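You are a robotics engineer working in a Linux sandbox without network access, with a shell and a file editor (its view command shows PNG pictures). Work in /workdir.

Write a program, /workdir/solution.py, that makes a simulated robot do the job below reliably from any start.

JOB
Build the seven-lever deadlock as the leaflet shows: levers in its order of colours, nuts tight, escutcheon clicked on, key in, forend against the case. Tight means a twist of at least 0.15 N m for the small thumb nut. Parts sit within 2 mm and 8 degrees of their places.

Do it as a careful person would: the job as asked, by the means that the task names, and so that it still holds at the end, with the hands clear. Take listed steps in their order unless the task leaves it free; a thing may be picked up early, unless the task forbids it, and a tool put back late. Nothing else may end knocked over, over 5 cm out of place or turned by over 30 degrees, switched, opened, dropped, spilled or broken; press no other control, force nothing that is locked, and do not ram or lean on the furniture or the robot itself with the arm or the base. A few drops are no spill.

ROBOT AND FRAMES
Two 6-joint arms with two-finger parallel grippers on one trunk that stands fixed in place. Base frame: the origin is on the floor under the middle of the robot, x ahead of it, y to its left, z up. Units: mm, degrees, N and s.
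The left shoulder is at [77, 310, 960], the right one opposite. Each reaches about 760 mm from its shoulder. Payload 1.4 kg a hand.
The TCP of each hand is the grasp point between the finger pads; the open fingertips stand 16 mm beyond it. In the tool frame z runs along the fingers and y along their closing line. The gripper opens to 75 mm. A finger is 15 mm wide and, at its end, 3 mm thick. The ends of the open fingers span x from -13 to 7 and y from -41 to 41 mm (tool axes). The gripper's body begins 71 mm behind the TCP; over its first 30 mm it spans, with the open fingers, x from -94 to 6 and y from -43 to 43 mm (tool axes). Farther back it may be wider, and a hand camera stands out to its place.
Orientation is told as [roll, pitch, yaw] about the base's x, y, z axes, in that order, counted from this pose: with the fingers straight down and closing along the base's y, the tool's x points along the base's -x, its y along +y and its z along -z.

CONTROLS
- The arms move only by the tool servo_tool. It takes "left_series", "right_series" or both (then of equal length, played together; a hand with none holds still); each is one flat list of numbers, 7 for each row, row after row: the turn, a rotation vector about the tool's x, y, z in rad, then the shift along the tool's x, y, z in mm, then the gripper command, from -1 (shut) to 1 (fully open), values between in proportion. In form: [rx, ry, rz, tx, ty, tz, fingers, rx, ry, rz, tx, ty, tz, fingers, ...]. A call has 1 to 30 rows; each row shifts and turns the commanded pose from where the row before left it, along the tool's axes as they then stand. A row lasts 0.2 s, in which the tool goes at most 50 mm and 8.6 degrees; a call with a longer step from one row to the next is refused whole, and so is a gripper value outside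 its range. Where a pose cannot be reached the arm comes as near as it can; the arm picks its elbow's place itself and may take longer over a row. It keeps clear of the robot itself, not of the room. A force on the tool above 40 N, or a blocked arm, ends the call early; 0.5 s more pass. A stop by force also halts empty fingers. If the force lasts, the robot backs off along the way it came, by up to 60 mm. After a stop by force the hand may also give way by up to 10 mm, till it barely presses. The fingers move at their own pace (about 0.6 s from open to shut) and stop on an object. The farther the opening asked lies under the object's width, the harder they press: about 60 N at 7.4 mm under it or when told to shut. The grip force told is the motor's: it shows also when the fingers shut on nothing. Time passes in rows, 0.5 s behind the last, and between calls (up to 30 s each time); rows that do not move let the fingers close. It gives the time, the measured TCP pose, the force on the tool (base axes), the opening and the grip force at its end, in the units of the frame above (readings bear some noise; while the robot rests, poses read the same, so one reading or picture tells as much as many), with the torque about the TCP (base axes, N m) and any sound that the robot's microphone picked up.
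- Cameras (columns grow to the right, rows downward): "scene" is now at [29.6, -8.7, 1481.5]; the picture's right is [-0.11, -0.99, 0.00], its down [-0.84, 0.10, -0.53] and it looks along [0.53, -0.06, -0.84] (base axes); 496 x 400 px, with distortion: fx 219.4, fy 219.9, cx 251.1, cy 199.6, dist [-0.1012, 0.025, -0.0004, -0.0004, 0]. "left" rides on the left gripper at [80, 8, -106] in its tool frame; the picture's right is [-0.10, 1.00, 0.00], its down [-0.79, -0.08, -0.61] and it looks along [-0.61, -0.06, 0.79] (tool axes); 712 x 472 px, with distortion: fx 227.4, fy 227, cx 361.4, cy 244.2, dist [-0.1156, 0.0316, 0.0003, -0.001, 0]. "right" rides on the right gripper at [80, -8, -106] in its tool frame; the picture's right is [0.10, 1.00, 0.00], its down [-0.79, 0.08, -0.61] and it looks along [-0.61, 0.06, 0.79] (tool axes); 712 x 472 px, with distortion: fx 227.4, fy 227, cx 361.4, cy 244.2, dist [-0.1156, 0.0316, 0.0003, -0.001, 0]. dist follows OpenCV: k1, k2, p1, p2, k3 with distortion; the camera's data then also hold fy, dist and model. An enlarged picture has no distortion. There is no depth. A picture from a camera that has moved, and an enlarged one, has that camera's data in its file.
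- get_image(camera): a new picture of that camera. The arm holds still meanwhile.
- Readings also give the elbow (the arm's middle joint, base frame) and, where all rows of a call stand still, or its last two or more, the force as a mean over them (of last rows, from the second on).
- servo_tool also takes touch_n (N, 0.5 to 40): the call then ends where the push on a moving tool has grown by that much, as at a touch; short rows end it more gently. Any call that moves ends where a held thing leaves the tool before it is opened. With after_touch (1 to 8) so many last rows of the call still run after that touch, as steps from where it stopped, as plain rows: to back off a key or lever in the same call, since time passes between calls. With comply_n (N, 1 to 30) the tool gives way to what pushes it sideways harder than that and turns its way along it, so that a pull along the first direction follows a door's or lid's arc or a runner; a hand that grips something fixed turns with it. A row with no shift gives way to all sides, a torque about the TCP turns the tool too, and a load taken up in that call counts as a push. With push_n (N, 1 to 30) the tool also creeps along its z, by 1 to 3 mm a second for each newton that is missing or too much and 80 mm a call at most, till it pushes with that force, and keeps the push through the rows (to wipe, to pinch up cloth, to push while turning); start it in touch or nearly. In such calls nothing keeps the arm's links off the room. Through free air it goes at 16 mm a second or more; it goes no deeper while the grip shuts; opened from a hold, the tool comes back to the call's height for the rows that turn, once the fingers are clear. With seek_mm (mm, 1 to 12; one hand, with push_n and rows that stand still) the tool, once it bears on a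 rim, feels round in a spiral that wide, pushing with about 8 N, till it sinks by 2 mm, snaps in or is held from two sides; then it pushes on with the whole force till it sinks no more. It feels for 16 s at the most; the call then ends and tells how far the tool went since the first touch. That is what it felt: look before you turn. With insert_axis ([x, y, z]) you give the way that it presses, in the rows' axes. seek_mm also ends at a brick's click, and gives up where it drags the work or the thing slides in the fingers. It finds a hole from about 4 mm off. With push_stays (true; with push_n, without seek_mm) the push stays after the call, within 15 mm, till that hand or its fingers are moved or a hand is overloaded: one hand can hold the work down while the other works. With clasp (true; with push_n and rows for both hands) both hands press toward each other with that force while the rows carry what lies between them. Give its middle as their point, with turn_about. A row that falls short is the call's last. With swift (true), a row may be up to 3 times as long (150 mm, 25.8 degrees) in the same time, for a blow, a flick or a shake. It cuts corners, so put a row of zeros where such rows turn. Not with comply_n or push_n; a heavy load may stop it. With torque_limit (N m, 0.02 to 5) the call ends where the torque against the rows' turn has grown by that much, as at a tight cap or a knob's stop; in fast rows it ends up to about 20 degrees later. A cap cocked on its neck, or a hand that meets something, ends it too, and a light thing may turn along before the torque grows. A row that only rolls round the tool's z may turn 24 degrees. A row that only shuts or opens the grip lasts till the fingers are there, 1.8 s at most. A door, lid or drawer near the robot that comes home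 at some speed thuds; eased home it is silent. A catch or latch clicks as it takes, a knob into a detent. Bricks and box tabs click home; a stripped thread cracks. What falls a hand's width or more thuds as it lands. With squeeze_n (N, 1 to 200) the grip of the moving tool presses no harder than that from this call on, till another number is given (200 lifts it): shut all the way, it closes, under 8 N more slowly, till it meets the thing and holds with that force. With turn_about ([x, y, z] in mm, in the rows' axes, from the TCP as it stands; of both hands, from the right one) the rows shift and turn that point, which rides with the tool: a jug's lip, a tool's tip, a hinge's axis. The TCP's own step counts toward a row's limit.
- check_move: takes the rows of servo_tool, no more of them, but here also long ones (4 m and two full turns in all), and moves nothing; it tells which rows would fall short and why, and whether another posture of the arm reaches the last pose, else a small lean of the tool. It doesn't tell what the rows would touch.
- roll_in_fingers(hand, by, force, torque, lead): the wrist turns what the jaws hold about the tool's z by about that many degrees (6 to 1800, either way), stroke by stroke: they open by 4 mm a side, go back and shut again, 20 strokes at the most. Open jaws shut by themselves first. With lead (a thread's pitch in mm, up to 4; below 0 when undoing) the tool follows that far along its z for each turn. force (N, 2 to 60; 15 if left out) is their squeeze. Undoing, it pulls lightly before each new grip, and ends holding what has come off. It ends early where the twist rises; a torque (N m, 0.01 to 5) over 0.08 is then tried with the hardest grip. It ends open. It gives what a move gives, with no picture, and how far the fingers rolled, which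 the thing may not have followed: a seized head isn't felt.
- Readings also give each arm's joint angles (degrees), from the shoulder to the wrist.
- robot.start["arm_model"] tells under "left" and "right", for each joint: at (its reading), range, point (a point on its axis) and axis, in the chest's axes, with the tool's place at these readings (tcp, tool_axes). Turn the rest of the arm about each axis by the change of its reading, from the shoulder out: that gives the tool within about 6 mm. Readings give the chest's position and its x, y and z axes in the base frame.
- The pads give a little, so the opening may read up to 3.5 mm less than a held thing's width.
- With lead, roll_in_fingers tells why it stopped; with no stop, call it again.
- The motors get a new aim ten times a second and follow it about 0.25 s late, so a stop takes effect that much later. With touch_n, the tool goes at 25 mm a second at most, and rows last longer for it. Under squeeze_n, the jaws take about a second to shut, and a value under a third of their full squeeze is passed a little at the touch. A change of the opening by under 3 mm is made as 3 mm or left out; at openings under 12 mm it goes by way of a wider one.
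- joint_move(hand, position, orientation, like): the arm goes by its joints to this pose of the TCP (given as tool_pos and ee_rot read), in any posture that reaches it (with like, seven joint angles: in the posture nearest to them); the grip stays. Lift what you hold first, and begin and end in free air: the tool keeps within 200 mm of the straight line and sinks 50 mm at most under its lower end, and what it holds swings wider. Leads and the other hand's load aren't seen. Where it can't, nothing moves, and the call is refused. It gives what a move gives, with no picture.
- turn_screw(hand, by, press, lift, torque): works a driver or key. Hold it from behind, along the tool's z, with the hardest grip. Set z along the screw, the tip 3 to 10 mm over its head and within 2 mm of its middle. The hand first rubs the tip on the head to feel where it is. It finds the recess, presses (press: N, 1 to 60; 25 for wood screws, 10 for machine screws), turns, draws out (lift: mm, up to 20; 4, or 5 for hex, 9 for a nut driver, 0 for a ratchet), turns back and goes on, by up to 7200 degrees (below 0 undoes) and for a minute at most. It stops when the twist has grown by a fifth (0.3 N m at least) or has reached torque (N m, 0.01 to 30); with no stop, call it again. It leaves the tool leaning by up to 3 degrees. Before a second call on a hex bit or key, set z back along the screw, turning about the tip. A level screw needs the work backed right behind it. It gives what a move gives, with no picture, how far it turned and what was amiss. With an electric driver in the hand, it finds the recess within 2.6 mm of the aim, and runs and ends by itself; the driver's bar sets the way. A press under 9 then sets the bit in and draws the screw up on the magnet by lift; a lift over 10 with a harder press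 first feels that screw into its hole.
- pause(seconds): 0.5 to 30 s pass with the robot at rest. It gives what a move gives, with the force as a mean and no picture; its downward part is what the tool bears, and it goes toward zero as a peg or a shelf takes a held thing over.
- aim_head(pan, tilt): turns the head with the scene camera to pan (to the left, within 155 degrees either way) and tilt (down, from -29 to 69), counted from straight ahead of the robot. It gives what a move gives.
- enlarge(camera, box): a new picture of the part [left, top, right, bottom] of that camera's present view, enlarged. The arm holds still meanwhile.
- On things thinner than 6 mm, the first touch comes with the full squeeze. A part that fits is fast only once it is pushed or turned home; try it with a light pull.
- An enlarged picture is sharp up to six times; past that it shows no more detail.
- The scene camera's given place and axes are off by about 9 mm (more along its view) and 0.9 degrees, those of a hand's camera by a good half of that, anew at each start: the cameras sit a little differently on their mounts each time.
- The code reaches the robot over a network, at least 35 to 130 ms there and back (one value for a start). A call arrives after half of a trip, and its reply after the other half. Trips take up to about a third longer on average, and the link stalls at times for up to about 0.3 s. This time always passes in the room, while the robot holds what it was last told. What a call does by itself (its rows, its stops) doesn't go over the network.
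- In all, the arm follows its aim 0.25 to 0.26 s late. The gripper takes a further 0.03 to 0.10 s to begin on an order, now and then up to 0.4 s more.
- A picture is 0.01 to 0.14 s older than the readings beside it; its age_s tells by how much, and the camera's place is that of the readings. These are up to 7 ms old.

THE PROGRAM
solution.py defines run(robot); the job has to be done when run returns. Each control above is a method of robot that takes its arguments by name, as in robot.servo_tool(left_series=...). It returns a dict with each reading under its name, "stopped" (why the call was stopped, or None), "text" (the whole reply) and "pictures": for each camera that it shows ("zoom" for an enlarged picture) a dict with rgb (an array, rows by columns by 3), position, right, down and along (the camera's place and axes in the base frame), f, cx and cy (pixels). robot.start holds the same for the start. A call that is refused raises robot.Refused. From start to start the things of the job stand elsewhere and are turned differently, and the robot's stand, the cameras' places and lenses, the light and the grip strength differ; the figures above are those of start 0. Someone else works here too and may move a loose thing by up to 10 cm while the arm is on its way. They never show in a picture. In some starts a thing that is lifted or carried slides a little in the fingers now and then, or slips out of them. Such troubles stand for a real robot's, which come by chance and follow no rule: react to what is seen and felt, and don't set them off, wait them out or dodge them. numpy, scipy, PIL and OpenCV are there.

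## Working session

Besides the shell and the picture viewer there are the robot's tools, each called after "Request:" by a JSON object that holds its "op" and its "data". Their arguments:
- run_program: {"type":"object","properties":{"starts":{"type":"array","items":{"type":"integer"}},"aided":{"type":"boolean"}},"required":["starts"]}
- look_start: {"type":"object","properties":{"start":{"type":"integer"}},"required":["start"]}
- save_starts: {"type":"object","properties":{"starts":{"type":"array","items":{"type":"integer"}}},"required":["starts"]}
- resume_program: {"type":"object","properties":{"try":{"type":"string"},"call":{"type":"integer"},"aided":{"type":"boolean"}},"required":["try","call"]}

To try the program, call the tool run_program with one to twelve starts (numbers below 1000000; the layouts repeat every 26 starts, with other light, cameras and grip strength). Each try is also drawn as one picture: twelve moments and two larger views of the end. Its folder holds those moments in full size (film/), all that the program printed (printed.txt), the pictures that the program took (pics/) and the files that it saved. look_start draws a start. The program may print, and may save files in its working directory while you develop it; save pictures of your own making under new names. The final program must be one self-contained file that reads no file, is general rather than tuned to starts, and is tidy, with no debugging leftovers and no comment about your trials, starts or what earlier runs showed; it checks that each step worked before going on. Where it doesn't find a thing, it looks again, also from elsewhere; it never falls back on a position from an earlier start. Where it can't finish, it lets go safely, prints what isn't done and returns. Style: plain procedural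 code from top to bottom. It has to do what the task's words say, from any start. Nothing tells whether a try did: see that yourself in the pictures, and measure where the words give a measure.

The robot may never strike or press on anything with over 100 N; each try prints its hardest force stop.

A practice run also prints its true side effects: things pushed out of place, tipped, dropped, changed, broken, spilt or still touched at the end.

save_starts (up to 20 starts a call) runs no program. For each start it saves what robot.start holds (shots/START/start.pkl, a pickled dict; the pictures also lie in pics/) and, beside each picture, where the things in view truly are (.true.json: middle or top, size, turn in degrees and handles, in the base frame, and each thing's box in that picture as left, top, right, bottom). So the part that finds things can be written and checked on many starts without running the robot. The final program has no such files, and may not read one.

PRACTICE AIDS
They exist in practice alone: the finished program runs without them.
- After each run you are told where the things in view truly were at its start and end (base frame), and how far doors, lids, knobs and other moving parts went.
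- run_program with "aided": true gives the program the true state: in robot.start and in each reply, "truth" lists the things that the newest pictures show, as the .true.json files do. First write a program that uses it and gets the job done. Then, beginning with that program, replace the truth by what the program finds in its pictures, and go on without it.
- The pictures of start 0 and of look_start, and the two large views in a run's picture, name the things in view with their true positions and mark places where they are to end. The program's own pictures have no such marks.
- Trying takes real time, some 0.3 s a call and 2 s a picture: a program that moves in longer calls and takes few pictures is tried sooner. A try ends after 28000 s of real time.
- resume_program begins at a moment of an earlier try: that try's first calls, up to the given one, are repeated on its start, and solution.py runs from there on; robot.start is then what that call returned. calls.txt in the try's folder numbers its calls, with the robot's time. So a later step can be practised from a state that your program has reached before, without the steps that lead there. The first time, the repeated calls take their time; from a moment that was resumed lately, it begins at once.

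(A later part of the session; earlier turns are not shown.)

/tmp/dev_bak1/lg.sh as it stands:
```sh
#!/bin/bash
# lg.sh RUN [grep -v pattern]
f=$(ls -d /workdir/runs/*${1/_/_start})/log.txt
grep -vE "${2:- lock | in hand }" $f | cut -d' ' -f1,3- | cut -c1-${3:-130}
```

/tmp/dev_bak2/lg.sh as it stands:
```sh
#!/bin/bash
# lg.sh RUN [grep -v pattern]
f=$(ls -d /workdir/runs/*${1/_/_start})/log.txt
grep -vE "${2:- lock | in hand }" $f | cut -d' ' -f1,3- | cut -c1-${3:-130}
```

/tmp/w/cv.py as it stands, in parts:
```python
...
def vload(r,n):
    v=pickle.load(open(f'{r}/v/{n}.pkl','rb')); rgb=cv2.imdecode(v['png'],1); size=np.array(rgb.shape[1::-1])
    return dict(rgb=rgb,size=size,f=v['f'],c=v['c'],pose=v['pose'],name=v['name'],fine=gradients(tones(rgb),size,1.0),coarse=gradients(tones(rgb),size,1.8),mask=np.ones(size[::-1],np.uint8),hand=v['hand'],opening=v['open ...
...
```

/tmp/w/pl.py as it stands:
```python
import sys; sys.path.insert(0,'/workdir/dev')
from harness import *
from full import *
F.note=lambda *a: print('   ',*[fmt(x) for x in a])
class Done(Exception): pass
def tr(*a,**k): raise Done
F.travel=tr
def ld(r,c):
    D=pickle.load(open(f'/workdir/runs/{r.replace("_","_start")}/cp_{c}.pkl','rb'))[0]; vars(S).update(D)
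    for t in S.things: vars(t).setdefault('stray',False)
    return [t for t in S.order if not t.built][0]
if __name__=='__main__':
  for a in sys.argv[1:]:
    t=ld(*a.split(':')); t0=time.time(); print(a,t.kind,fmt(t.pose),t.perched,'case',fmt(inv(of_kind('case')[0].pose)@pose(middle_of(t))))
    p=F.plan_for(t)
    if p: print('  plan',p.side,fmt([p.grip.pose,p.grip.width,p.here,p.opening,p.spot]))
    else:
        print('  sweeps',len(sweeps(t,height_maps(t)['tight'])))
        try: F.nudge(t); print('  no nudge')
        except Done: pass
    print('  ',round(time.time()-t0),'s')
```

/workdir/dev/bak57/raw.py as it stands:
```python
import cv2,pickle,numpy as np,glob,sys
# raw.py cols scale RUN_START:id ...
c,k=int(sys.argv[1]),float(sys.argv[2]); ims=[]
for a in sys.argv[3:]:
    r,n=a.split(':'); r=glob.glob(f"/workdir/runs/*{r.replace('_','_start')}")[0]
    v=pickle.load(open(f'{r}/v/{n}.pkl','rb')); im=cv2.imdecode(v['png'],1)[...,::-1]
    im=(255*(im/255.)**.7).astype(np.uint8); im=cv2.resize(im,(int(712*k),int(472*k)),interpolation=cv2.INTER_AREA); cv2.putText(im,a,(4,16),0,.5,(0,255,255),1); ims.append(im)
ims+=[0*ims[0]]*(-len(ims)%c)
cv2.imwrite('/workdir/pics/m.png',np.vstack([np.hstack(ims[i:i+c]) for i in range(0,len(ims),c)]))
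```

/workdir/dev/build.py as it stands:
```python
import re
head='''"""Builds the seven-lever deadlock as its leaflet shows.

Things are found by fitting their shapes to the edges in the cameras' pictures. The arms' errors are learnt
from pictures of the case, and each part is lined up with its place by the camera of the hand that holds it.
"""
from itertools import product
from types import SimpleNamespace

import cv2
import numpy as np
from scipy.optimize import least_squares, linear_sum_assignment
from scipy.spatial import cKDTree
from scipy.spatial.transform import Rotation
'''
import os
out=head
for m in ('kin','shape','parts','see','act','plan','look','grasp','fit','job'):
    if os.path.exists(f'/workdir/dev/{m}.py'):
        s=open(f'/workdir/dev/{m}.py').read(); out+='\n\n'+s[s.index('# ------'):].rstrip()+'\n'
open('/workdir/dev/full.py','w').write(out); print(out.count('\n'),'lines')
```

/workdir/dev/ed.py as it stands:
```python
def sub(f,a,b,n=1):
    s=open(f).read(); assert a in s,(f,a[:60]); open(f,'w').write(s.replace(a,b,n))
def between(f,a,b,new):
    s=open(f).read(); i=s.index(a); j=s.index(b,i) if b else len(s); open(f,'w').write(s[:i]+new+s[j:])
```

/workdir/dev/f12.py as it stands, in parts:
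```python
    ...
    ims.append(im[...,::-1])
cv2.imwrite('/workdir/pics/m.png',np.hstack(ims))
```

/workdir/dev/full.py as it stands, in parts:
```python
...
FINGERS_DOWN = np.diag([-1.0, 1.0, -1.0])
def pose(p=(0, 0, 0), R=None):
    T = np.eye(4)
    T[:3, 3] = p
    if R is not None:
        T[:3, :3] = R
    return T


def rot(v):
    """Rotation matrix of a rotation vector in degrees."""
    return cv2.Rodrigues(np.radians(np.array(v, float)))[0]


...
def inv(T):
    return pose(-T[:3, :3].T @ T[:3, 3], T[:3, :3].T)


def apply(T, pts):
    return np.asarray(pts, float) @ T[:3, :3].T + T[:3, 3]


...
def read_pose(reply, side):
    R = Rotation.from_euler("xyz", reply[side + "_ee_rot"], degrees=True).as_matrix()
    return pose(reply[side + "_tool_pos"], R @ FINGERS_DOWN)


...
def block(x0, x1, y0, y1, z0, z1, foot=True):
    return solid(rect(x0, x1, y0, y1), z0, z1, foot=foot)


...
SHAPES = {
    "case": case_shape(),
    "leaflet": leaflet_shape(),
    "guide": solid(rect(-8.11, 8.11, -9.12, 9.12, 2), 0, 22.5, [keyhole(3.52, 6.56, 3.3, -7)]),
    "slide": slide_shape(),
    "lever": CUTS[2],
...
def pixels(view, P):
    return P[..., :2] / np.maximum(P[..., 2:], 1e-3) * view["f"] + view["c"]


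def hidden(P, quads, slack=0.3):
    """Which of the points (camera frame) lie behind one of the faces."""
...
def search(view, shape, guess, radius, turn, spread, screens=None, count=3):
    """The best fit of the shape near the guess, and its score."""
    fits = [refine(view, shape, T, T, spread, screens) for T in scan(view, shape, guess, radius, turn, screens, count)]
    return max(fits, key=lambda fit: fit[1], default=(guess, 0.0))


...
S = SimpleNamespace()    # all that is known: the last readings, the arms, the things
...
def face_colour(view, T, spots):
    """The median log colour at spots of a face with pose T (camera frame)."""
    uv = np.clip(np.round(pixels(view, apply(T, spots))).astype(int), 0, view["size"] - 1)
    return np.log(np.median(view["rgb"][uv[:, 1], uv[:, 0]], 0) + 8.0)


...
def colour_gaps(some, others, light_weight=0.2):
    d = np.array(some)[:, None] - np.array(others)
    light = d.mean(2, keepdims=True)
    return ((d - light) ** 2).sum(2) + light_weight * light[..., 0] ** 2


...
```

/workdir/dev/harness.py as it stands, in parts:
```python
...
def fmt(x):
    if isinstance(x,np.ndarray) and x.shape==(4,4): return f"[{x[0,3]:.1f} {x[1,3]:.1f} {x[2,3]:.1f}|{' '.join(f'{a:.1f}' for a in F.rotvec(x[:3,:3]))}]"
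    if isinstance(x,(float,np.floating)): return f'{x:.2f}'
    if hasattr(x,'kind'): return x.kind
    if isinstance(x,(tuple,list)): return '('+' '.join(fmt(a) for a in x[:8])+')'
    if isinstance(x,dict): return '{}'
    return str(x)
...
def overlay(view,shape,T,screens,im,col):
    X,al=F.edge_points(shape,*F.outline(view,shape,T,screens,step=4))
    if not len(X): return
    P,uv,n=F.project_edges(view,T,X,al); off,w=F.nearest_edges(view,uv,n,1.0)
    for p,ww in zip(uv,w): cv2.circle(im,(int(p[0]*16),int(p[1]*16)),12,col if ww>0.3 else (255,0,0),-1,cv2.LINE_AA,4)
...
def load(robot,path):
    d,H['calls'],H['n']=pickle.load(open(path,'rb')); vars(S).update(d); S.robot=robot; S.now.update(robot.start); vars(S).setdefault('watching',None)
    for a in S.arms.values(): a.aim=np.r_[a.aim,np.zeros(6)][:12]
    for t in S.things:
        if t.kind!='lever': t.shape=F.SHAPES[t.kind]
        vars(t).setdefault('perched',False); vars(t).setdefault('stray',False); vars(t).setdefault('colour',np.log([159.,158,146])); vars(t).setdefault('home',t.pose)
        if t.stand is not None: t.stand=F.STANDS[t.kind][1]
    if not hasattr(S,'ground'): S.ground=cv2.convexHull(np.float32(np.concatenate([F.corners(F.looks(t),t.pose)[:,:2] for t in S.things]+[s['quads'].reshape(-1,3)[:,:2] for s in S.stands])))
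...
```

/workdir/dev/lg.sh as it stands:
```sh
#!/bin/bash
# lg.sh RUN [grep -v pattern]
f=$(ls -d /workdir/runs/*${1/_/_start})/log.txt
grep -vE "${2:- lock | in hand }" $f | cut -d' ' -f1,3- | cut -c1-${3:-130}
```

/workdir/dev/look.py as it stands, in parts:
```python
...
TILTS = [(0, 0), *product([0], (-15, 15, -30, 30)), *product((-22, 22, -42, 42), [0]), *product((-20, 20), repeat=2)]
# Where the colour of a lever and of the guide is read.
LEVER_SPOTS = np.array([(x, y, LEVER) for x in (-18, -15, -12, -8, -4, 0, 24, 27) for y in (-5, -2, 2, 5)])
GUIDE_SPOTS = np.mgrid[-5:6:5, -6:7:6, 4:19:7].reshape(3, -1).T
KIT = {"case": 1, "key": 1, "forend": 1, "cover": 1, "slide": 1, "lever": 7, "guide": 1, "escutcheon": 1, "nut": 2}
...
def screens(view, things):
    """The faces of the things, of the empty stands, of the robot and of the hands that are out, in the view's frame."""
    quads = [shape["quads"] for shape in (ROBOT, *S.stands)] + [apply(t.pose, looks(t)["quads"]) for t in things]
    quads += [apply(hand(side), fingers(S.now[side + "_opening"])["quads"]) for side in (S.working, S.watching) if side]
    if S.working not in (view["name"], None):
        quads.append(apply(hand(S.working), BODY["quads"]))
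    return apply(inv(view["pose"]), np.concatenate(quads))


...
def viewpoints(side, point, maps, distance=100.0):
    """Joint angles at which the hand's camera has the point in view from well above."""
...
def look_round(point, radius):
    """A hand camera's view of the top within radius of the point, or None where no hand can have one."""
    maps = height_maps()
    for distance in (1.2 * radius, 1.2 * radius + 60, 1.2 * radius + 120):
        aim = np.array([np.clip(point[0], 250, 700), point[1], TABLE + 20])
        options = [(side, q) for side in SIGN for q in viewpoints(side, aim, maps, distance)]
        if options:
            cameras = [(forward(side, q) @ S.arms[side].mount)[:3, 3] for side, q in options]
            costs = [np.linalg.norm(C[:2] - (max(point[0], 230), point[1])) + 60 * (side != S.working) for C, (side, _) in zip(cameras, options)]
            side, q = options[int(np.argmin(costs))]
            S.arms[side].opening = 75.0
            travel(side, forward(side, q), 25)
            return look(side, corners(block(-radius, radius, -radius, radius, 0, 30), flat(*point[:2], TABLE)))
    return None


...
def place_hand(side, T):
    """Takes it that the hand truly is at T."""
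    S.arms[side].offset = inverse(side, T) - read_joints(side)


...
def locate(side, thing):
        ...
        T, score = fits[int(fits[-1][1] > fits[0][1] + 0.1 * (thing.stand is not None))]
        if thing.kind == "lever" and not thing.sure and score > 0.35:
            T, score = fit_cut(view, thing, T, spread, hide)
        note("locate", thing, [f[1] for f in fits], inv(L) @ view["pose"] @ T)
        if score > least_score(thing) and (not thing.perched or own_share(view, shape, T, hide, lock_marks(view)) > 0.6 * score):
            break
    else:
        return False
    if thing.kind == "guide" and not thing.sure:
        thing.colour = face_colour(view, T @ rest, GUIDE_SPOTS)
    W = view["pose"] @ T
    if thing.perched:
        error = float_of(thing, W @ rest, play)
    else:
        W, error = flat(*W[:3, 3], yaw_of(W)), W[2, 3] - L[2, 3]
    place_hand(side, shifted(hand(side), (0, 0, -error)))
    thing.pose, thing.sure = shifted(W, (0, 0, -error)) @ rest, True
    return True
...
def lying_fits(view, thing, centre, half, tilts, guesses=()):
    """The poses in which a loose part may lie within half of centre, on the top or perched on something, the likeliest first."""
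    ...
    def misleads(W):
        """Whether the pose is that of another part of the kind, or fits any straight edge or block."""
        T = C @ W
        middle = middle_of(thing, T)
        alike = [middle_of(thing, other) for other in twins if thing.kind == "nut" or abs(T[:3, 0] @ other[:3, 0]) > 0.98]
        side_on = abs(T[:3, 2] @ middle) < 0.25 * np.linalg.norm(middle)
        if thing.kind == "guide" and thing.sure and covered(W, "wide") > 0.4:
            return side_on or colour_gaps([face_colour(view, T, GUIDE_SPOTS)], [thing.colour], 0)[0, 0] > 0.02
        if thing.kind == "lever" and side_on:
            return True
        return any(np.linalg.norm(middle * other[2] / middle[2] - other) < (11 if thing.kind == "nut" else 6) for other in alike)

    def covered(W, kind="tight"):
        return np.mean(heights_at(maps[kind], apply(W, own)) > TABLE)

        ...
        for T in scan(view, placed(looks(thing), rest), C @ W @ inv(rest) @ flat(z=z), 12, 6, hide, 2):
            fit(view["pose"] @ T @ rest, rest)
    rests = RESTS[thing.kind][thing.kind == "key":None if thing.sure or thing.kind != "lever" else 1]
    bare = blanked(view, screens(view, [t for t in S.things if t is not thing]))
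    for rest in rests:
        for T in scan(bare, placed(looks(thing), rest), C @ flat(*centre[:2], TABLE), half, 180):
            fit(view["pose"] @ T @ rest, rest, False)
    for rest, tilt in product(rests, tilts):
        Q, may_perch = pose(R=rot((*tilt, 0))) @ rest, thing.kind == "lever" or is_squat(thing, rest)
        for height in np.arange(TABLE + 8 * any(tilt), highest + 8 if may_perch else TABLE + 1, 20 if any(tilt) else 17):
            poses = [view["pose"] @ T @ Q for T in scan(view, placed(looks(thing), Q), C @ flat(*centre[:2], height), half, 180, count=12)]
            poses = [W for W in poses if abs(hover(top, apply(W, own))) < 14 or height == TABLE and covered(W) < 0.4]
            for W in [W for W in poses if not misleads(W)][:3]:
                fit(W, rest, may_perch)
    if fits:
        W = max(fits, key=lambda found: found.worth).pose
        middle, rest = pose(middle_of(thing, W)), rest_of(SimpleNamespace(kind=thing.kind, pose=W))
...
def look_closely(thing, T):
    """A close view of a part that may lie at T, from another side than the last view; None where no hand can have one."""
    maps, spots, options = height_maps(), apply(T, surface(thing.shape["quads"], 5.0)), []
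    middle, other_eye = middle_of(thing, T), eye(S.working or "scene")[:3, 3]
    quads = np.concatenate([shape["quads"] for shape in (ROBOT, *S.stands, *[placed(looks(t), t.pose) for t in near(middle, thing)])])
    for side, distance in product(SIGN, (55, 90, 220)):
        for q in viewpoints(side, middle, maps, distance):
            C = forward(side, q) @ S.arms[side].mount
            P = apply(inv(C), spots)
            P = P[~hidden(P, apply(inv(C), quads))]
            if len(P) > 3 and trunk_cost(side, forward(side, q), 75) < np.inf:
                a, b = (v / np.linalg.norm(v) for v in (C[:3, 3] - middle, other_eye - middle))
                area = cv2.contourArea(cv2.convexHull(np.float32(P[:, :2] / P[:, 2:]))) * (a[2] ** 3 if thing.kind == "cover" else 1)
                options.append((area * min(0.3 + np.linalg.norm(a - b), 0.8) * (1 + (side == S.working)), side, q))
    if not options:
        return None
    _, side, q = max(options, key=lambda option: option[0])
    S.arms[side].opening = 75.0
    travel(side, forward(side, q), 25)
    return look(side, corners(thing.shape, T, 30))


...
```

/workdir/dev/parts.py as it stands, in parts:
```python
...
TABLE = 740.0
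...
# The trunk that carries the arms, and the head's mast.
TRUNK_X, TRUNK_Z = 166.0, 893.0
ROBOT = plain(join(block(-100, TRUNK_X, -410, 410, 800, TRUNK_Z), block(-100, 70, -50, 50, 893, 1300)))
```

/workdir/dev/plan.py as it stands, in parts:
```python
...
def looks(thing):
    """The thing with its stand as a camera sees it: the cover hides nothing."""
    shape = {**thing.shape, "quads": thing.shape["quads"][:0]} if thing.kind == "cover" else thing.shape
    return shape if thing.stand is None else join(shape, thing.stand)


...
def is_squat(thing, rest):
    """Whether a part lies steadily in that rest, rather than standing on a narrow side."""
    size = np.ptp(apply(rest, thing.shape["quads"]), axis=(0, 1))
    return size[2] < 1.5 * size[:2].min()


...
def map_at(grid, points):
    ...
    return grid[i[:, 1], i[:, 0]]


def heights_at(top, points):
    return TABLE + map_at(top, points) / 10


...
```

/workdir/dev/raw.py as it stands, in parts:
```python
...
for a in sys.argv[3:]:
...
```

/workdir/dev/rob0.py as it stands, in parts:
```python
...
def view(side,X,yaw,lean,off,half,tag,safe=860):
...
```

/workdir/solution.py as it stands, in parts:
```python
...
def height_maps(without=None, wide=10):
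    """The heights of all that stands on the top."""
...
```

```bash
cd /workdir/dev; cat > e.py <<'E'
from ed import *
sub('plan.py','''    return TABLE + map_at(top, points) / 10
''','''    """How high things stand at the points; the trunk leaves room under it."""
    heights = TABLE + map_at(top, points) / 10
    return np.where((heights == TRUNK_Z) & (points[:, 2] < TRUNK_LOW - 15), TABLE, heights)
''')
sub('parts.py','TRUNK_X, TRUNK_Z = 166.0, 893.0','TRUNK_X, TRUNK_LOW, TRUNK_Z = 166.0, 800.0, 893.0')
sub('parts.py','block(-100, TRUNK_X, -410, 410, 800, TRUNK_Z), block(-100, 70, -50, 50, 893, 1300)','block(-100, TRUNK_X, -410, 410, TRUNK_LOW, TRUNK_Z), block(-100, 70, -50, 50, TRUNK_Z, 1300)')
E
python3 e.py; python3 build.py; cd /tmp/w; python3 pl.py 074_132:461 074_132:477; cd /workdir/dev; python3 - <<'E'
import pickle,cv2,numpy as np
ims=[]
for n in range(137,166):
    try: v=pickle.load(open(f'/workdir/runs/074_start138/v/{n}.pkl','rb'))
    except: continue
    im=cv2.imdecode(v['png'],1)[...,::-1]
    P=np.linalg.inv(v['pose'])@[595,-40,750,1]; u=(P[:2]/P[2]*v['f']+v['c']).astype(int)
    if P[2]>0 and 0<u[0]<im.shape[1] and 0<u[1]<im.shape[0]:
        im=np.pad(im,((100,100),(100,100),(0,0))); c=im[u[1]:u[1]+200,u[0]:u[0]+200]; c=cv2.resize((255*(c/255.)**.7).astype(np.uint8),None,fx=1.6,fy=1.6); cv2.putText(c,str(n),(4,16),0,.6,(0,255,255),1); ims.append(c)
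print(len(ims))
cv2.imwrite('/workdir/pics/m.png',np.hstack(ims[:6]))
E
```

```text
2516 lines
074_132:461 escutcheon [175.4 -272.6 740.0|0.0 0.0 77.9] False case [314.2 -201.4 6.0|0.0 0.0 90.7]
  plan right ([1.3 -6.3 21.9|-92.7 -114.5 -31.9] 21.60 11.16 39.60 [300.0 -60.0 740.0|0.0 0.0 45.0])
   8 s
074_132:477 escutcheon [175.1 -272.0 740.0|0.0 0.0 77.9] False case [313.5 -201.8 6.0|0.0 0.0 90.7]
  plan right ([1.3 -6.3 21.9|-92.7 -114.5 -31.9] 21.60 7.16 39.60 [300.0 -60.0 740.0|0.0 0.0 45.0])
   8 s
7
```

View /workdir/pics/m.png

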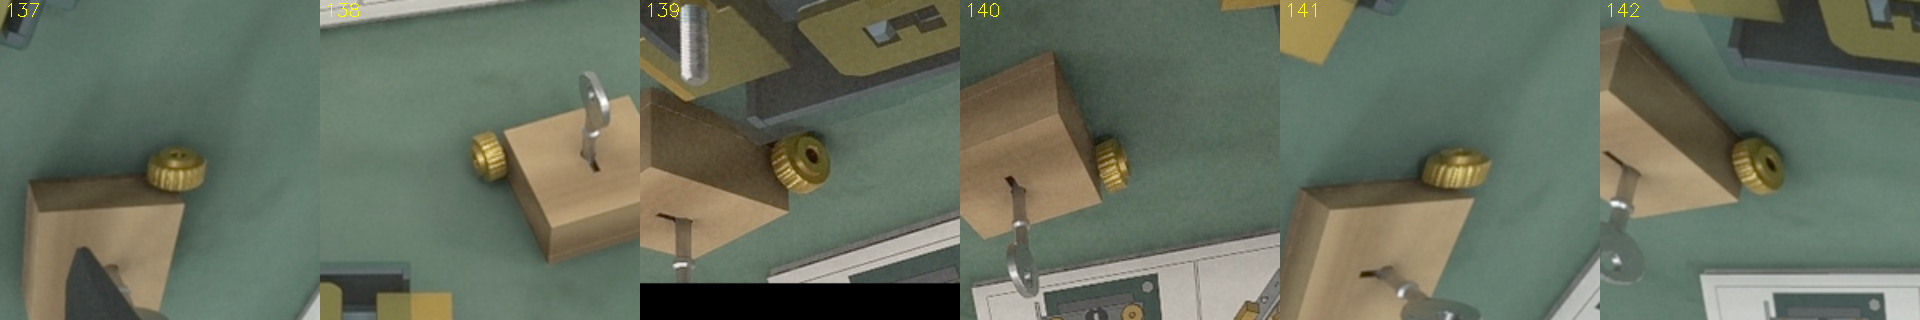

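```bash
cd /tmp/w; cat > lf.py <<'E'
# lf.py RUN_START:cp x,y half view...
from pl import *
from cv import vload
F.note=lambda *a: print('   ',*[fmt(x) for x in a])
def use(r,n):
    v=vload('/workdir/runs/'+r.replace('_','_start'),n); s=v['name']
    S.working=None if s=='scene' else s; S.watching=None
    if s!='scene':
        T=v['hand']; S.now[s+'_tool_pos']=T[:3,3]; S.now[s+'_ee_rot']=Rotation.from_matrix(T[:3,:3]@FINGERS_DOWN).as_euler('xyz',degrees=True); S.arms[s].offset=np.zeros(6); S.now[s+'_opening']=v['opening']
        place_hand(s,v['pose']@inv(S.arms[s].mount))
    return v
if __name__=='__main__':
  r,c=sys.argv[1].split(':'); t=ld(r,c); p=np.array([*map(float,sys.argv[2].split(',')),TABLE]); half=float(sys.argv[3]); ims=[]
  for n in sys.argv[4:]:
    v=use(r,n); t0=time.time(); fits=lying_fits(v,t,p,half,TILTS)
    print(n,fmt([(f.score,f.worth,f.perched,f.pose) for f in fits[:3]]),round(time.time()-t0))
    im=(255*(v['rgb']/255.)**.7).astype(np.uint8)
    if fits: overlay(v,looks(t),inv(v['pose'])@fits[0].pose,None,im,(0,255,255))
    u=np.clip(pixels(v,apply(inv(v['pose']),p+(0,0,20))),0,v['size']).astype(int); im=np.pad(im,((160,160),(160,160),(0,0))); ims.append(im[u[1]:u[1]+320,u[0]:u[0]+320])
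  cv2.imwrite('/workdir/pics/m.png',np.hstack(ims)[...,::-1])
E
cd /workdir/dev; cat > e.py <<'E'
from ed import *
sub('look.py','thing.kind == "lever" or is_squat(thing, rest)','thing.kind in ("lever", "nut") or is_squat(thing, rest)')
E
python3 e.py; python3 build.py; cd /tmp/w; python3 lf.py 074_138:575 595,-40 60 137 138 139 140 141 142; grep -n '"nut"' /workdir/dev/parts.py
```

```text
2516 lines
137 ((0.69 2.06 False [599.8 -35.5 749.8|88.8 16.5 16.5]) (0.74 2.06 True [599.7 -35.6 749.8|86.5 16.1 17.0]) (0.69 1.87 True [596.0 -33.5 756.0|88.9 -3.9 44.3])) 8
138 ((0.71 1.62 True [592.5 -38.8 754.9|74.4 -3.0 31.4]) (0.55 1.62 True [605.7 -95.0 779.6|-9.0 -133.8 -88.3]) (0.56 1.40 True [601.9 -96.7 775.5|-38.6 -111.1 -115.2])) 6
139 () 6
140 () 5
141 ((0.58 1.94 True [615.9 -96.3 777.7|-30.0 135.9 98.1]) (0.68 1.68 True [599.6 -46.1 757.1|9.2 -109.6 -104.4]) (0.62 1.63 True [596.3 -36.0 754.6|69.9 24.8 -1.1])) 7
142 ((0.65 1.82 True [595.6 -36.4 749.6|84.8 17.6 18.8]) (0.63 1.81 False [595.8 -36.3 749.5|88.6 17.9 17.9]) (0.63 1.81 False [595.8 -36.3 749.5|88.6 17.9 17.9])) 7
109:    "nut": join(loft([(2.75, circle(0, 0, 20.3, 48)), (11, circle(0, 0, 19.95, 48))], [circle(0, 0, 5.4)]), solid(circle(0, 0, 12), 0, 2.75)),
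122:    "nut": [SIDES[0], (180, 0, 0)],
142:    "nut": solid(circle(0, 0, 20), 10.5, 11, [circle(0, 0, 5.4)]),
```

View /workdir/pics/m.png

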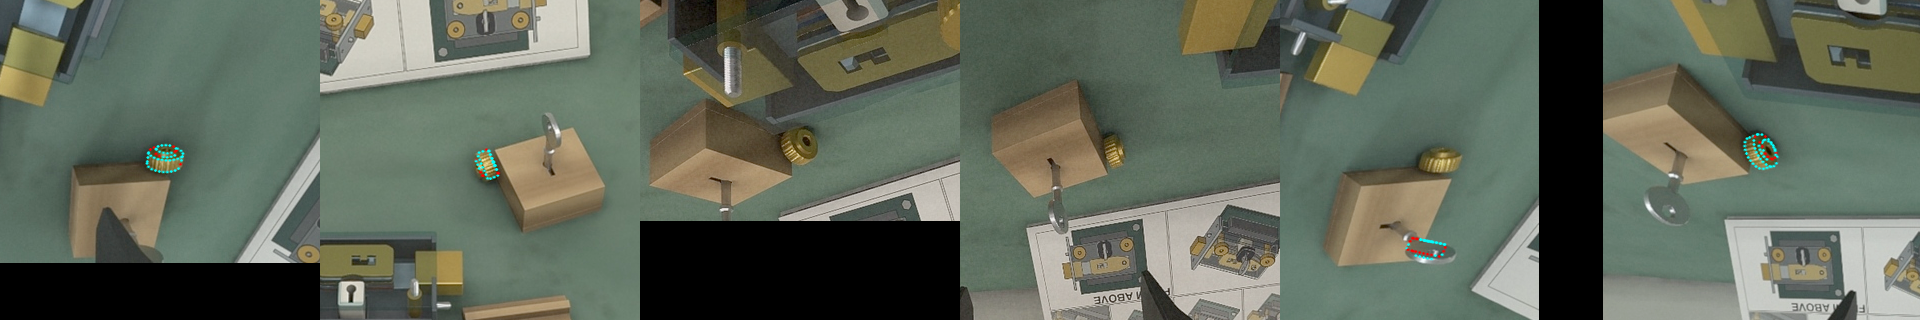

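```bash
cd /tmp/w; cat > nc.py <<'E'
from cv import *
sp=np.mgrid[-6:7:6,-6:7:6,2.2:9:3.3].reshape(3,-1).T
n=len(SHAPES['nut']['ends']); res=[]
for r in sorted(glob.glob('/workdir/runs/06[5-9]*')+glob.glob('/workdir/runs/07*')+glob.glob('/workdir/runs/05[7-9]*')):
    if not os.path.exists(r+'/log.txt'): continue
    ref=None; out=[]
    for l in open(r+'/log.txt'):
        if re.search('locate nut|confirm nut .*\(\(|lying nut \(\(',l):
            try: v=pickle.load(open(f"{r}/v/{l.split()[2][1:]}.pkl",'rb'))
            except Exception: continue
            v['rgb']=cv2.imdecode(v['png'],1); v['size']=np.array(v['rgb'].shape[1::-1])
            if 'locate' in l:
                f=[f for f in v['fits'] if f[0]==n]
                if not f or f[0][2]<.45: continue
                T=f[0][1]; s=f[0][2]
            else:
                m=re.search(r'\(\((\S+) \S+ \[(.*?)\|(.*?)\]',l); s=float(m[1]); T=inv(v['pose'])@pose([*map(float,m[2].split())],rot([*map(float,m[3].split())]))
            c=face_colour(v,T,sp)
            if ref is None and 'locate' in l: ref=c
            elif ref is not None and 'locate' not in l: out.append(f"{l.split()[2]}{v['name'][0]} {s:.2f}:{colour_gaps([c],[ref],0)[0,0]:.2f}")
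    if out: print(r[-12:],np.exp(ref).round(),out[:14])
E
python3 nc.py 2>&1 | grep -v Warn
```

```text
  if re.search('locate nut|confirm nut .*\(\(|lying nut \(\(',l):
/057_start41 [126. 103.  44.] ['v106l 0.72:0.01', 'v107l 0.92:0.03']
/059_start82 [163. 131.  59.] ['v105r 0.90:0.00', 'v106r 0.86:0.00']
067_start112 [129. 108.  51.] ['v106r 0.51:0.07', 'v106r 0.51:0.50', 'v107r 0.54:0.20', 'v108r 0.53:0.52', 'v109s 0.89:0.00', 'v110r 0.81:0.00']
067_start115 [104.  86.  39.] ['v108s 0.51:0.00', 'v108s 0.65:0.00', 'v109r 0.62:0.51']
067_start116 [134. 108.  49.] ['v119r 0.73:0.00', 'v120r 0.69:0.01']
/067_start49 [141. 114.  52.] ['v100r 0.65:0.00', 'v101r 0.51:0.00', 'v101r 0.65:0.02', 'v102r 0.59:0.04']
/067_start50 [113.  91.  39.] ['v96r 0.86:0.01', 'v97r 0.73:0.00', 'v106r 0.80:0.01', 'v107r 0.86:0.00']
074_start132 [144. 114.  55.] ['v102r 0.67:0.00', 'v103r 0.53:0.08', 'v104r 0.64:0.02', 'v112r 0.97:0.16', 'v113r 0.71:0.00']
074_start135 [137. 114.  50.] ['v142r 0.60:0.01', 'v143r 0.71:0.04']
074_start136 [117.  96.  42.] ['v98r 0.69:0.02', 'v99r 0.76:0.00', 'v102r 0.69:0.01', 'v103r 0.80:0.00']
074_start138 [108.  91.  42.] ['v127r 0.72:0.00', 'v128r 0.80:0.00', 'v138s 0.60:0.50', 'v146r 0.56:0.58', 'v147r 0.65:0.57', 'v148r 0.50:0.57', 'v151l 0.46:0.09', 'v161r 0.50:0.13']
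```

```bash
cd /workdir/dev; cat > e.py <<'E'
from ed import *
sub('look.py','# Where the colour of a lever and of the guide is read.','# Where the colour of a lever, of the guide and of a nut is read.')
sub('look.py','GUIDE_SPOTS = np.mgrid[-5:6:5, -6:7:6, 4:19:7].reshape(3, -1).T','CORE_SPOTS = {"guide": np.mgrid[-5:6:5, -6:7:6, 4:19:7].reshape(3, -1).T, "nut": np.mgrid[-6:7:6, -6:7:6, 3:10:3].reshape(3, -1).T}')
sub('look.py','''    if thing.kind == "guide" and not thing.sure:
        thing.colour = face_colour(view, T @ rest, GUIDE_SPOTS)''','''    if thing.kind in CORE_SPOTS and not thing.sure:
        thing.colour = face_colour(view, T @ rest, CORE_SPOTS[thing.kind])''')
sub('look.py','''        """Whether the pose is that of another part of the kind, or fits any straight edge or block."""''','''        """Whether the pose is that of another part of the kind, shows another colour, or fits any straight edge or block."""''')
sub('look.py','''        if thing.kind == "guide" and thing.sure and covered(W, "wide") > 0.4:
            return side_on or colour_gaps([face_colour(view, T, GUIDE_SPOTS)], [thing.colour], 0)[0, 0] > 0.02
        if thing.kind == "lever" and side_on:
            return True
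''','''        tinge = thing.kind in CORE_SPOTS and thing.sure and colour_gaps([face_colour(view, T, CORE_SPOTS[thing.kind])], [thing.colour], 0)[0, 0]
        if thing.kind == "guide" and thing.sure and covered(W, "wide") > 0.4:
            return side_on or tinge > 0.02
        if thing.kind == "lever" and side_on or thing.kind == "nut" and tinge > 0.3:
            return True
''')
E
python3 e.py; python3 build.py; cd /tmp/w; python3 lf.py 074_138:575 595,-40 60 139 140 141;  cd /workdir/dev; ./lg.sh 74_133 'lying lever \(\)|bearings' 170 | grep -A14 "^272"; python3 - <<'E'
import pickle,cv2,numpy as np,glob
ims=[]
ns=sorted(int(f.split('/')[-1][:-4]) for f in glob.glob('/workdir/runs/074_start133/v/*.pkl'))
for n in ns[-45:]:
    v=pickle.load(open(f'/workdir/runs/074_start133/v/{n}.pkl','rb'))
    im=cv2.imdecode(v['png'],1)[...,::-1]
    P=np.linalg.inv(v['pose'])@[155,78,745,1]; u=(P[:2]/P[2]*v['f']+v['c']).astype(int)
    if P[2]>0 and 0<u[0]<im.shape[1] and 0<u[1]<im.shape[0] and P[2]<330:
        im=np.pad(im,((150,150),(150,150),(0,0))); c=im[u[1]:u[1]+300,u[0]:u[0]+300]; c=(255*(c/255.)**.7).astype(np.uint8); cv2.putText(c,str(n),(4,16),0,.6,(0,255,255),1); ims.append(c)
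print(len(ims))
cv2.imwrite('/workdir/pics/m.png',np.hstack(ims[:6]))
E
```

```text
2517 lines
272 v68 ! servo_tool stopped in row 5 (right hand): the held thing left the tool; the commanded pose is now the measured one 
272 v68 SLIPPED lever [184.1 64.2 768.6|0.6 0.3 159.4]
275 v68 CHECKPOINT lost lever real 728
295 v70 lying lever ((0.60 2.86 [434.4 177.3 767.2|34.0 -4.4 -162.9]) (0.60 2.86 [433.9 177.2 767.8|28.5 -2.4 -163.3]) (0.60 2.81 [434.4 177.6 767.0|32.3 4.9 -162.2]))
297 v71 confirm lever [434.4 177.3 767.2|34.0 -4.4 -162.9] ()
299 v72 confirm lever [452.5 122.3 769.7|-31.4 142.2 11.7] ()
303 v74 lying lever ((0.57 2.23 [325.8 -4.3 771.7|113.5 -101.4 -40.0]) (0.56 2.20 [325.8 -4.2 771.8|114.0 -101.6 -39.7]) (0.57 2.18 [326.2 -4.4 771.2|108.7 -104.2 -36.0])
305 v75 confirm lever [325.8 -4.3 771.7|113.5 -101.4 -40.0] ()
307 v76 confirm lever [266.6 -62.2 779.2|92.7 -111.9 -47.7] ((0.46 1.98 [258.3 -51.0 763.8|135.7 110.8 -11.8]) (0.46 1.96 [258.2 -51.0 763.4|135.1 110.6 -11.4]))
311 v78 lying lever ((0.76 5.34 [462.3 125.6 760.7|19.4 -14.0 -157.3]) (0.68 4.39 [461.5 125.6 764.3|-33.8 164.3 13.1]) (0.67 4.39 [461.5 125.9 763.4|-29.9 161.6 -15.5]))
313 v79 confirm lever [462.3 125.6 760.7|19.4 -14.0 -157.3] ()
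315 v80 confirm lever [443.2 180.1 762.8|15.6 9.8 -163.5] ()
321 v82 lying lever ((0.62 3.56 [442.7 186.0 767.1|14.2 5.9 -156.6]) (0.61 3.45 [442.7 186.2 767.5|15.6 4.9 -156.4]) (0.61 3.45 [442.7 185.8 766.7|14.8 4.4 -156.3]))
323 v83 confirm lever [442.9 188.2 776.0|33.9 -82.7 -142.8] ()
Traceback recent call last):
 File "/workdir/dev/full.py", line 2300, in install
3Traceback (most recent call last):
  File "/tmp/w/lf.py", line 15, in <module>
    v=use(r,n); t0=time.time(); fits=lying_fits(v,t,p,half,TILTS)
                                     ~~~~~~~~~~^^^^^^^^^^^^^^^^^^
  File "/workdir/dev/full.py", line 1498, in lying_fits
    fit(view["pose"] @ T @ rest, rest, False)
    ~~~^^^^^^^^^^^^^^^^^^^^^^^^^^^^^^^^^^^^^^
  File "/workdir/dev/full.py", line 1483, in fit
    if borne and score > least_score(thing) and shown_share(view, shape, T, hide) > 0.5 and not misleads(P @ rest):
                                                                                                ~~~~~~~~^^^^^^^^^^
  File "/workdir/dev/full.py", line 1466, in misleads
    tinge = thing.kind in CORE_SPOTS and thing.sure and colour_gaps([face_colour(view, T, CORE_SPOTS[thing.kind])], [thing.colour], 0)[0, 0]
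                                                                                                                     ^^^^^^^^^^^^
AttributeError: 'types.SimpleNamespace' object has no attribute 'colour'
```

View /workdir/pics/m.png

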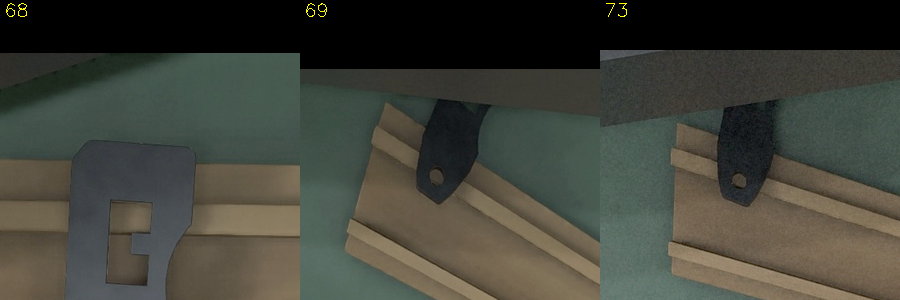

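```bash
cd /workdir/dev; ./lg.sh 74_133 'zzz' 170 | grep -B9 -A6 "^272 v68 SLIPPED"; grep -h "left the tool" ../runs/0[5-7]*/log.txt | wc -l; for f in ../runs/0[5-7]*/log.txt; do grep -A1 "left the tool" $f | grep SLIPPED | sed "s|^|$(dirname $f | cut -c9-) |"; done | cut -c1-110
```

```text
256 v66 let go -2.70 0.30 3
260 v67 lock 0.63 [-0.5 1.4 0.3|-0.1 0.0 0.1]
260 v67 seated lever 0.82 0.82 [0.3 -0.2 0.3|0.6 0.0 0.4]
260 v67 CHECKPOINT lever real 693
260 v67 plan lever right [-16.5 0.0 16.3|173.5 -0.0 48.1] 5.64 inf 42 [330.0 -120.0 740.0|0.0 0.0 105.0]
264 v68 locate lever (0.56) [-0.8 2.5 2.2|-0.0 0.1 0.6]
270 v68 at grip [-0.5 1.1 0.2|-0.2 0.1 -0.0]
271 v68 gripped 23.00 24
272 v68 ! servo_tool stopped in row 5 (right hand): the held thing left the tool; the commanded pose is now the measured one 
272 v68 SLIPPED lever [184.1 64.2 768.6|0.6 0.3 159.4]
275 v68 CHECKPOINT lost lever real 728
279 v69 bearings 0.67 [1.2 -1.7 1.6|0.1 -0.3 0.2]
279 v69 lying lever ()
279 v69 lying lever ()
295 v70 lying lever ()
295 v70 lying lever ((0.60 2.86 [434.4 177.3 767.2|34.0 -4.4 -162.9]) (0.60 2.86 [433.9 177.2 767.8|28.5 -2.4 -163.3]) (0.60 2.81 [434.4 177.6 767.0|32.3 4.9 -162.2]))
105
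052_start58 260 527s v71 SLIPPED lever [393.1 39.0 769.6|0.6 0.5 -65.3]
052_start63 286 660s v67 SLIPPED lever [304.5 60.2 778.4|-0.1 0.5 72.9]
052_start63 350 826s v78 SLIPPED lever [303.5 59.0 756.5|0.2 0.1 75.6]
052_start63 735 1854s v167 SLIPPED forend [463.4 -267.8 778.1|0.2 0.0 -96.9]
052_start63 777 1974s v172 SLIPPED forend [297.2 -165.6 750.6|-68.9 -68.4 -69.6]
052_start64 168 334s v45 SLIPPED lever [482.5 54.7 796.8|0.1 -0.2 -90.0]
057_start31 239 511s v56 SLIPPED lever [460.3 199.3 807.9|0.1 -0.2 -131.8]
057_start31 279 604s v65 SLIPPED lever [293.0 310.6 777.2|-0.5 -0.2 163.2]
057_start80 208 437s v59 SLIPPED lever [283.3 326.3 767.7|0.8 -0.6 -165.0]
058_start61 128 257s v39 SLIPPED lever [361.1 203.3 776.6|-2.3 2.4 -149.4]
059_start84 251 527s v66 SLIPPED lever [568.7 228.8 782.9|-7.5 8.4 -174.5]
059_start84 678 1667s v147 SLIPPED escutcheon [503.0 -164.1 793.2|-1.1 0.1 -107.0]
067_start115 337 826s v74 SLIPPED lever [299.2 59.0 766.5|-0.0 -0.2 74.5]
067_start49 180 379s v50 SLIPPED lever [528.0 156.7 773.5|0.9 0.5 165.6]
074_start133 210 459s v53 SLIPPED lever [263.2 211.5 780.7|0.3 0.9 140.8]
074_start133 272 598s v68 SLIPPED lever [184.1 64.2 768.6|0.6 0.3 159.4]
074_start135 109 234s v28 SLIPPED slide [319.6 72.0 795.7|0.4 -3.0 138.6]
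074_start135 759 2004s v178 SLIPPED forend [665.6 -156.6 769.7|-1.2 1.0 -78.6]
074_start136 602 1378s v142 SLIPPED key [425.6 -30.1 765.2|0.4 -89.4 -0.1]
074_start137 717 2591s v194 SLIPPED cover [313.0 362.0 779.1|133.0 -119.5 -3.2]
```

```bash
cd /workdir/dev; cat > e.py <<'E'
from ed import *
sub('look.py','''        aim = np.array([np.clip(point[0], 250, 700), point[1], TABLE + 20])
''','''        aim = np.array([min(over[0], 700), over[1], TABLE + 20])
''')
sub('look.py','''    maps = height_maps()
    for distance in (1.2 * radius''','''    maps, over = height_maps(), (max(point[0], 310), point[1])
    for distance in (1.2 * radius''')
sub('look.py','np.linalg.norm(C[:2] - (max(point[0], 230), point[1]))','np.linalg.norm(C[:2] - over)')
sub('harness.py',"vars(t).setdefault('colour',np.log([159.,158,146]))","vars(t).setdefault('colour',np.log([120.,100,45] if t.kind=='nut' else [159.,158,146]))")
E
python3 e.py; python3 build.py; sed -i "s/    for t in S.things: vars(t).setdefault('stray',False)/    for t in S.things: vars(t).setdefault('stray',False); vars(t).setdefault('colour',np.log([120.,100,45]))/" /tmp/w/pl.py; cat res.sh; ./res.sh 074_133 275 1; cat ../solution.py
```

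```text
2517 lines
#!/bin/bash
# res.sh RUN_START call [count]
d=$(ls -d /workdir/runs/*${1/_/_start}*|head -1)
printf "import sys; sys.path.insert(0,'/workdir/dev')\nfrom harness import *\nrun=go_on('$d/cp_$2.pkl',${3:-99})\n" > /workdir/solution.py
import sys; sys.path.insert(0,'/workdir/dev')
from harness import *
run=go_on('/workdir/runs/074_start133/cp_275.pkl',1)
```

Request:
{"op": "resume_program", "data": {"try": "074_start133", "call": 275, "aided": true}}

```text
start 133: the program ran to its end; ended at 1357 s after 105 calls; force stops 0; side effects: none; picture: runs/075_start133/film.png
truly, at the start (base frame, mm): deadlock slide middle [252.0, -254.0, 751.0], turned -143.0 degrees; key guide middle [512.0, -21.0, 751.0], turned 20.0 degrees; deadlock lever middle [219.0, 117.0, 759.0], turned 163.0 degrees; deadlock lever middle [459.0, 173.0, 759.0], turned -164.0 degrees; deadlock lever middle [257.0, 226.0, 759.0], turned 162.0 degrees; deadlock lever middle [496.0, 63.0, 759.0], turned -159.0 degrees; deadlock lever middle [200.0, 62.0, 759.0], turned 158.0 degrees; deadlock lever middle [238.0, 171.0, 759.0], turned 162.0 degrees; deadlock lever middle [478.0, 118.0, 759.0], turned -159.0 degrees; deadlock cover middle [270.0, -60.0, 760.0], turned -102.0 degrees; deadlock key middle [517.0, -208.0, 781.0], turned -73.0 degrees; deadlock forend middle [511.0, -364.0, 763.0], turned -69.0 degrees; small thumb nut middle [393.0, -309.0, 745.0], turned 62.0 degrees; small thumb nut middle [256.0, -362.0, 745.0], turned 96.0 degrees; keyhole escutcheon middle [380.0, -225.0, 746.0], turned 31.0 degrees; long lever rest middle [229.0, 144.0, 749.0], turned -109.0 degrees
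truly, at the end (base frame, mm): deadlock slide middle [395.0, -19.0, 776.0], turned -90.0 degrees; key guide middle [370.0, -1.0, 776.0], turned -90.0 degrees; deadlock lever middle [395.0, 4.0, 770.0], turned -90.0 degrees; deadlock lever middle [459.0, 173.0, 759.0], turned -164.0 degrees; deadlock lever middle [395.0, 4.0, 775.0], turned -90.0 degrees; deadlock lever middle [395.0, 4.0, 778.0], turned -90.0 degrees; deadlock lever middle [161.0, 78.0, 753.0], turned 155.0 degrees; deadlock lever middle [395.0, 4.0, 773.0], turned -90.0 degrees; deadlock lever middle [478.0, 118.0, 759.0], turned -159.0 degrees; deadlock cover middle [270.0, -60.0, 760.0], turned -102.0 degrees; deadlock key middle [517.0, -208.0, 781.0], turned -73.0 degrees; deadlock forend middle [511.0, -364.0, 763.0], turned -69.0 degrees; small thumb nut middle [393.0, -309.0, 745.0], turned 62.0 degrees; small thumb nut middle [256.0, -362.0, 745.0], turned 96.0 degrees; keyhole escutcheon middle [380.0, -225.0, 746.0], turned 31.0 degrees; latch plate middle [285.0, -661.0, 760.0], turned 3.0 degrees
Stopped: the lever is nowhere to be seen. Not done: rest.
```

```bash
cd /workdir/dev; ./lg.sh 75_133 'zzz' 150 | head -12; cd /tmp/w; sed -i 's/v=use(r,n); t0/v=use(*n.split(":")) if ":" in n else use(r,n); t0/' lf.py; python3 lf.py 074_133:275 155,78 40 075_133:69 075_133:73 69 73;  cd /workdir/dev; python3 raw.py 2 1 75_133:69 75_133:73
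```

```text
275 v68 CHECKPOINT lost lever real 420
280 v69 lying lever ((0.48 1.46 [137.7 84.8 741.4|0.0 0.0 153.0]))
280 v69 lying lever ((0.59 2.75 [155.9 76.6 764.0|-29.7 10.9 151.5]) (0.57 2.57 [155.6 76.8 763.6|-29.7 11.4 151.2]) (0.54 2.41 [155.8 76.7 763.9|-27.
282 v70 confirm lever [205.6 59.8 770.6|-89.5 120.0 -48.0] ()
298 v71 lying lever ()
298 v71 lying lever ((0.63 3.04 [433.8 177.2 767.7|27.4 -0.9 -163.3]) (0.62 3.04 [434.1 177.3 767.5|30.5 -1.8 -163.0]) (0.61 2.89 [434.4 177.3 767.2|3
300 v72 bearings 0.72 [0.6 -1.7 -2.8|-0.1 -0.0 0.4]
300 v72 confirm lever [433.8 177.2 767.7|27.4 -0.9 -163.3] ()
302 v73 bearings 0.71 [-0.1 -1.0 -1.5|-0.1 0.2 0.1]
302 v73 confirm lever [452.6 122.3 770.6|-32.6 157.3 7.3] ()
305 v74 bearings 0.55 [0.6 1.0 0.3|0.0 0.1 -0.3]
305 v74 lying lever ()
075_133:69 ((0.74 4.06 True [144.8 82.2 750.0|-28.9 1.1 154.2]) (0.73 3.96 True [144.8 82.2 750.0|-28.7 1.8 154.4]) (0.72 3.94 True [144.7 82.2 750.0|-28.6 2.7 154.4])) 5
075_133:73 () 0
69 () 7
73 () 7
```

View /workdir/pics/m.png

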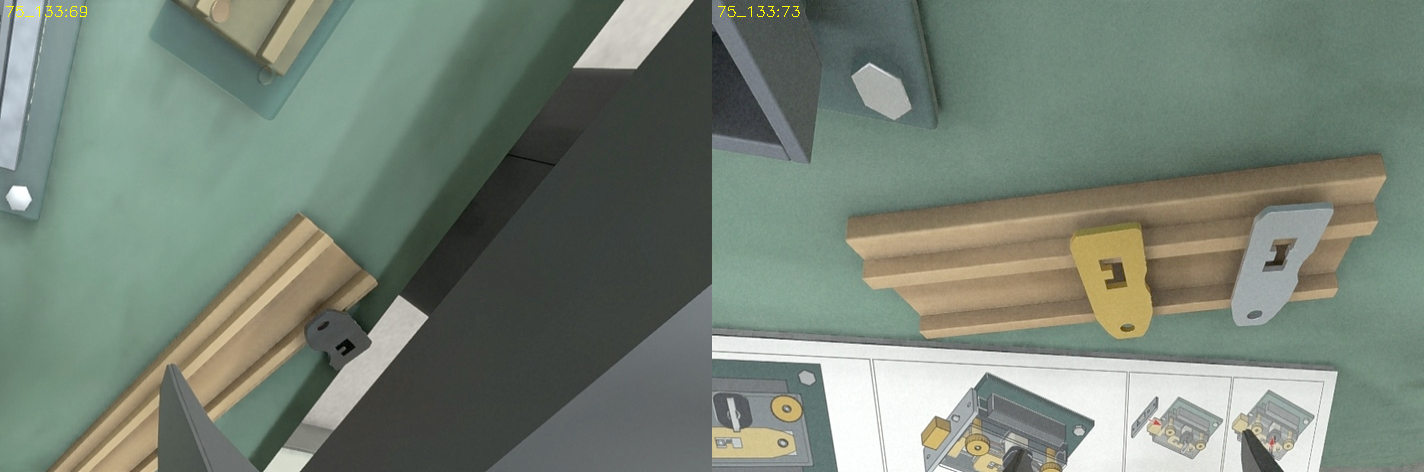

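```bash
cd /workdir/dev; cat > e.py <<'E'
from ed import *
sub('look.py','''        for q in viewpoints(side, middle, maps, distance):
            C = forward''','''        for q in viewpoints(side, np.r_[max(middle[0], 240), middle[1:]], maps, distance):
            C = forward''')
sub('look.py','''            P = P[~hidden(P, apply(inv(C), quads))]
            if len(P) > 3''','''            P = P[~hidden(P, apply(inv(C), quads)) & (abs(P[:, :2]) < P[:, 2:] * (1.2, 0.9)).all(1)]
            if len(P) > 3''')
E
python3 e.py; python3 build.py
```

```text
2517 lines
```

Request:
{"op": "resume_program", "data": {"try": "074_start133", "call": 275, "aided": true}}

```text
start 133: the program ran to its end; ended at 1418 s after 107 calls; force stops 0; side effects: none; picture: runs/076_start133/film.png
truly, at the start (base frame, mm): deadlock slide middle [252.0, -254.0, 751.0], turned -143.0 degrees; key guide middle [512.0, -21.0, 751.0], turned 20.0 degrees; deadlock lever middle [219.0, 117.0, 759.0], turned 163.0 degrees; deadlock lever middle [459.0, 173.0, 759.0], turned -164.0 degrees; deadlock lever middle [257.0, 226.0, 759.0], turned 162.0 degrees; deadlock lever middle [496.0, 63.0, 759.0], turned -159.0 degrees; deadlock lever middle [200.0, 62.0, 759.0], turned 158.0 degrees; deadlock lever middle [238.0, 171.0, 759.0], turned 162.0 degrees; deadlock lever middle [478.0, 118.0, 759.0], turned -159.0 degrees; deadlock cover middle [270.0, -60.0, 760.0], turned -102.0 degrees; deadlock key middle [517.0, -208.0, 781.0], turned -73.0 degrees; deadlock forend middle [511.0, -364.0, 763.0], turned -69.0 degrees; small thumb nut middle [393.0, -309.0, 745.0], turned 62.0 degrees; small thumb nut middle [256.0, -362.0, 745.0], turned 96.0 degrees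; keyhole escutcheon middle [380.0, -225.0, 746.0], turned 31.0 degrees; long lever rest middle [229.0, 144.0, 749.0], turned -109.0 degrees
truly, at the end (base frame, mm): deadlock slide middle [395.0, -19.0, 776.0], turned -90.0 degrees; key guide middle [370.0, -1.0, 776.0], turned -90.0 degrees; deadlock lever middle [459.0, 173.0, 759.0], turned -164.0 degrees; deadlock lever middle [395.0, 4.0, 778.0], turned -90.0 degrees; deadlock lever middle [161.0, 78.0, 753.0], turned 155.0 degrees; deadlock lever middle [478.0, 118.0, 759.0], turned -159.0 degrees; deadlock cover middle [270.0, -60.0, 760.0], turned -102.0 degrees; deadlock key middle [517.0, -208.0, 781.0], turned -73.0 degrees; deadlock forend middle [511.0, -364.0, 763.0], turned -69.0 degrees; small thumb nut middle [393.0, -309.0, 745.0], turned 62.0 degrees; small thumb nut middle [256.0, -362.0, 745.0], turned 96.0 degrees; keyhole escutcheon middle [380.0, -225.0, 746.0], turned 31.0 degrees; latch plate middle [285.0, -661.0, 760.0], turned 3.0 degrees; latch plate middle [285.0, -723.0, 760.0], turned -2.0 degrees; long lever rest middle [226.0, 146.0, 749.0], turned -110.0 degrees; bore plate middle [405.0, -717.0, 760.0], turned 3.0 degrees
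Stopped: the lever is nowhere to be seen. Not done: rest.
```

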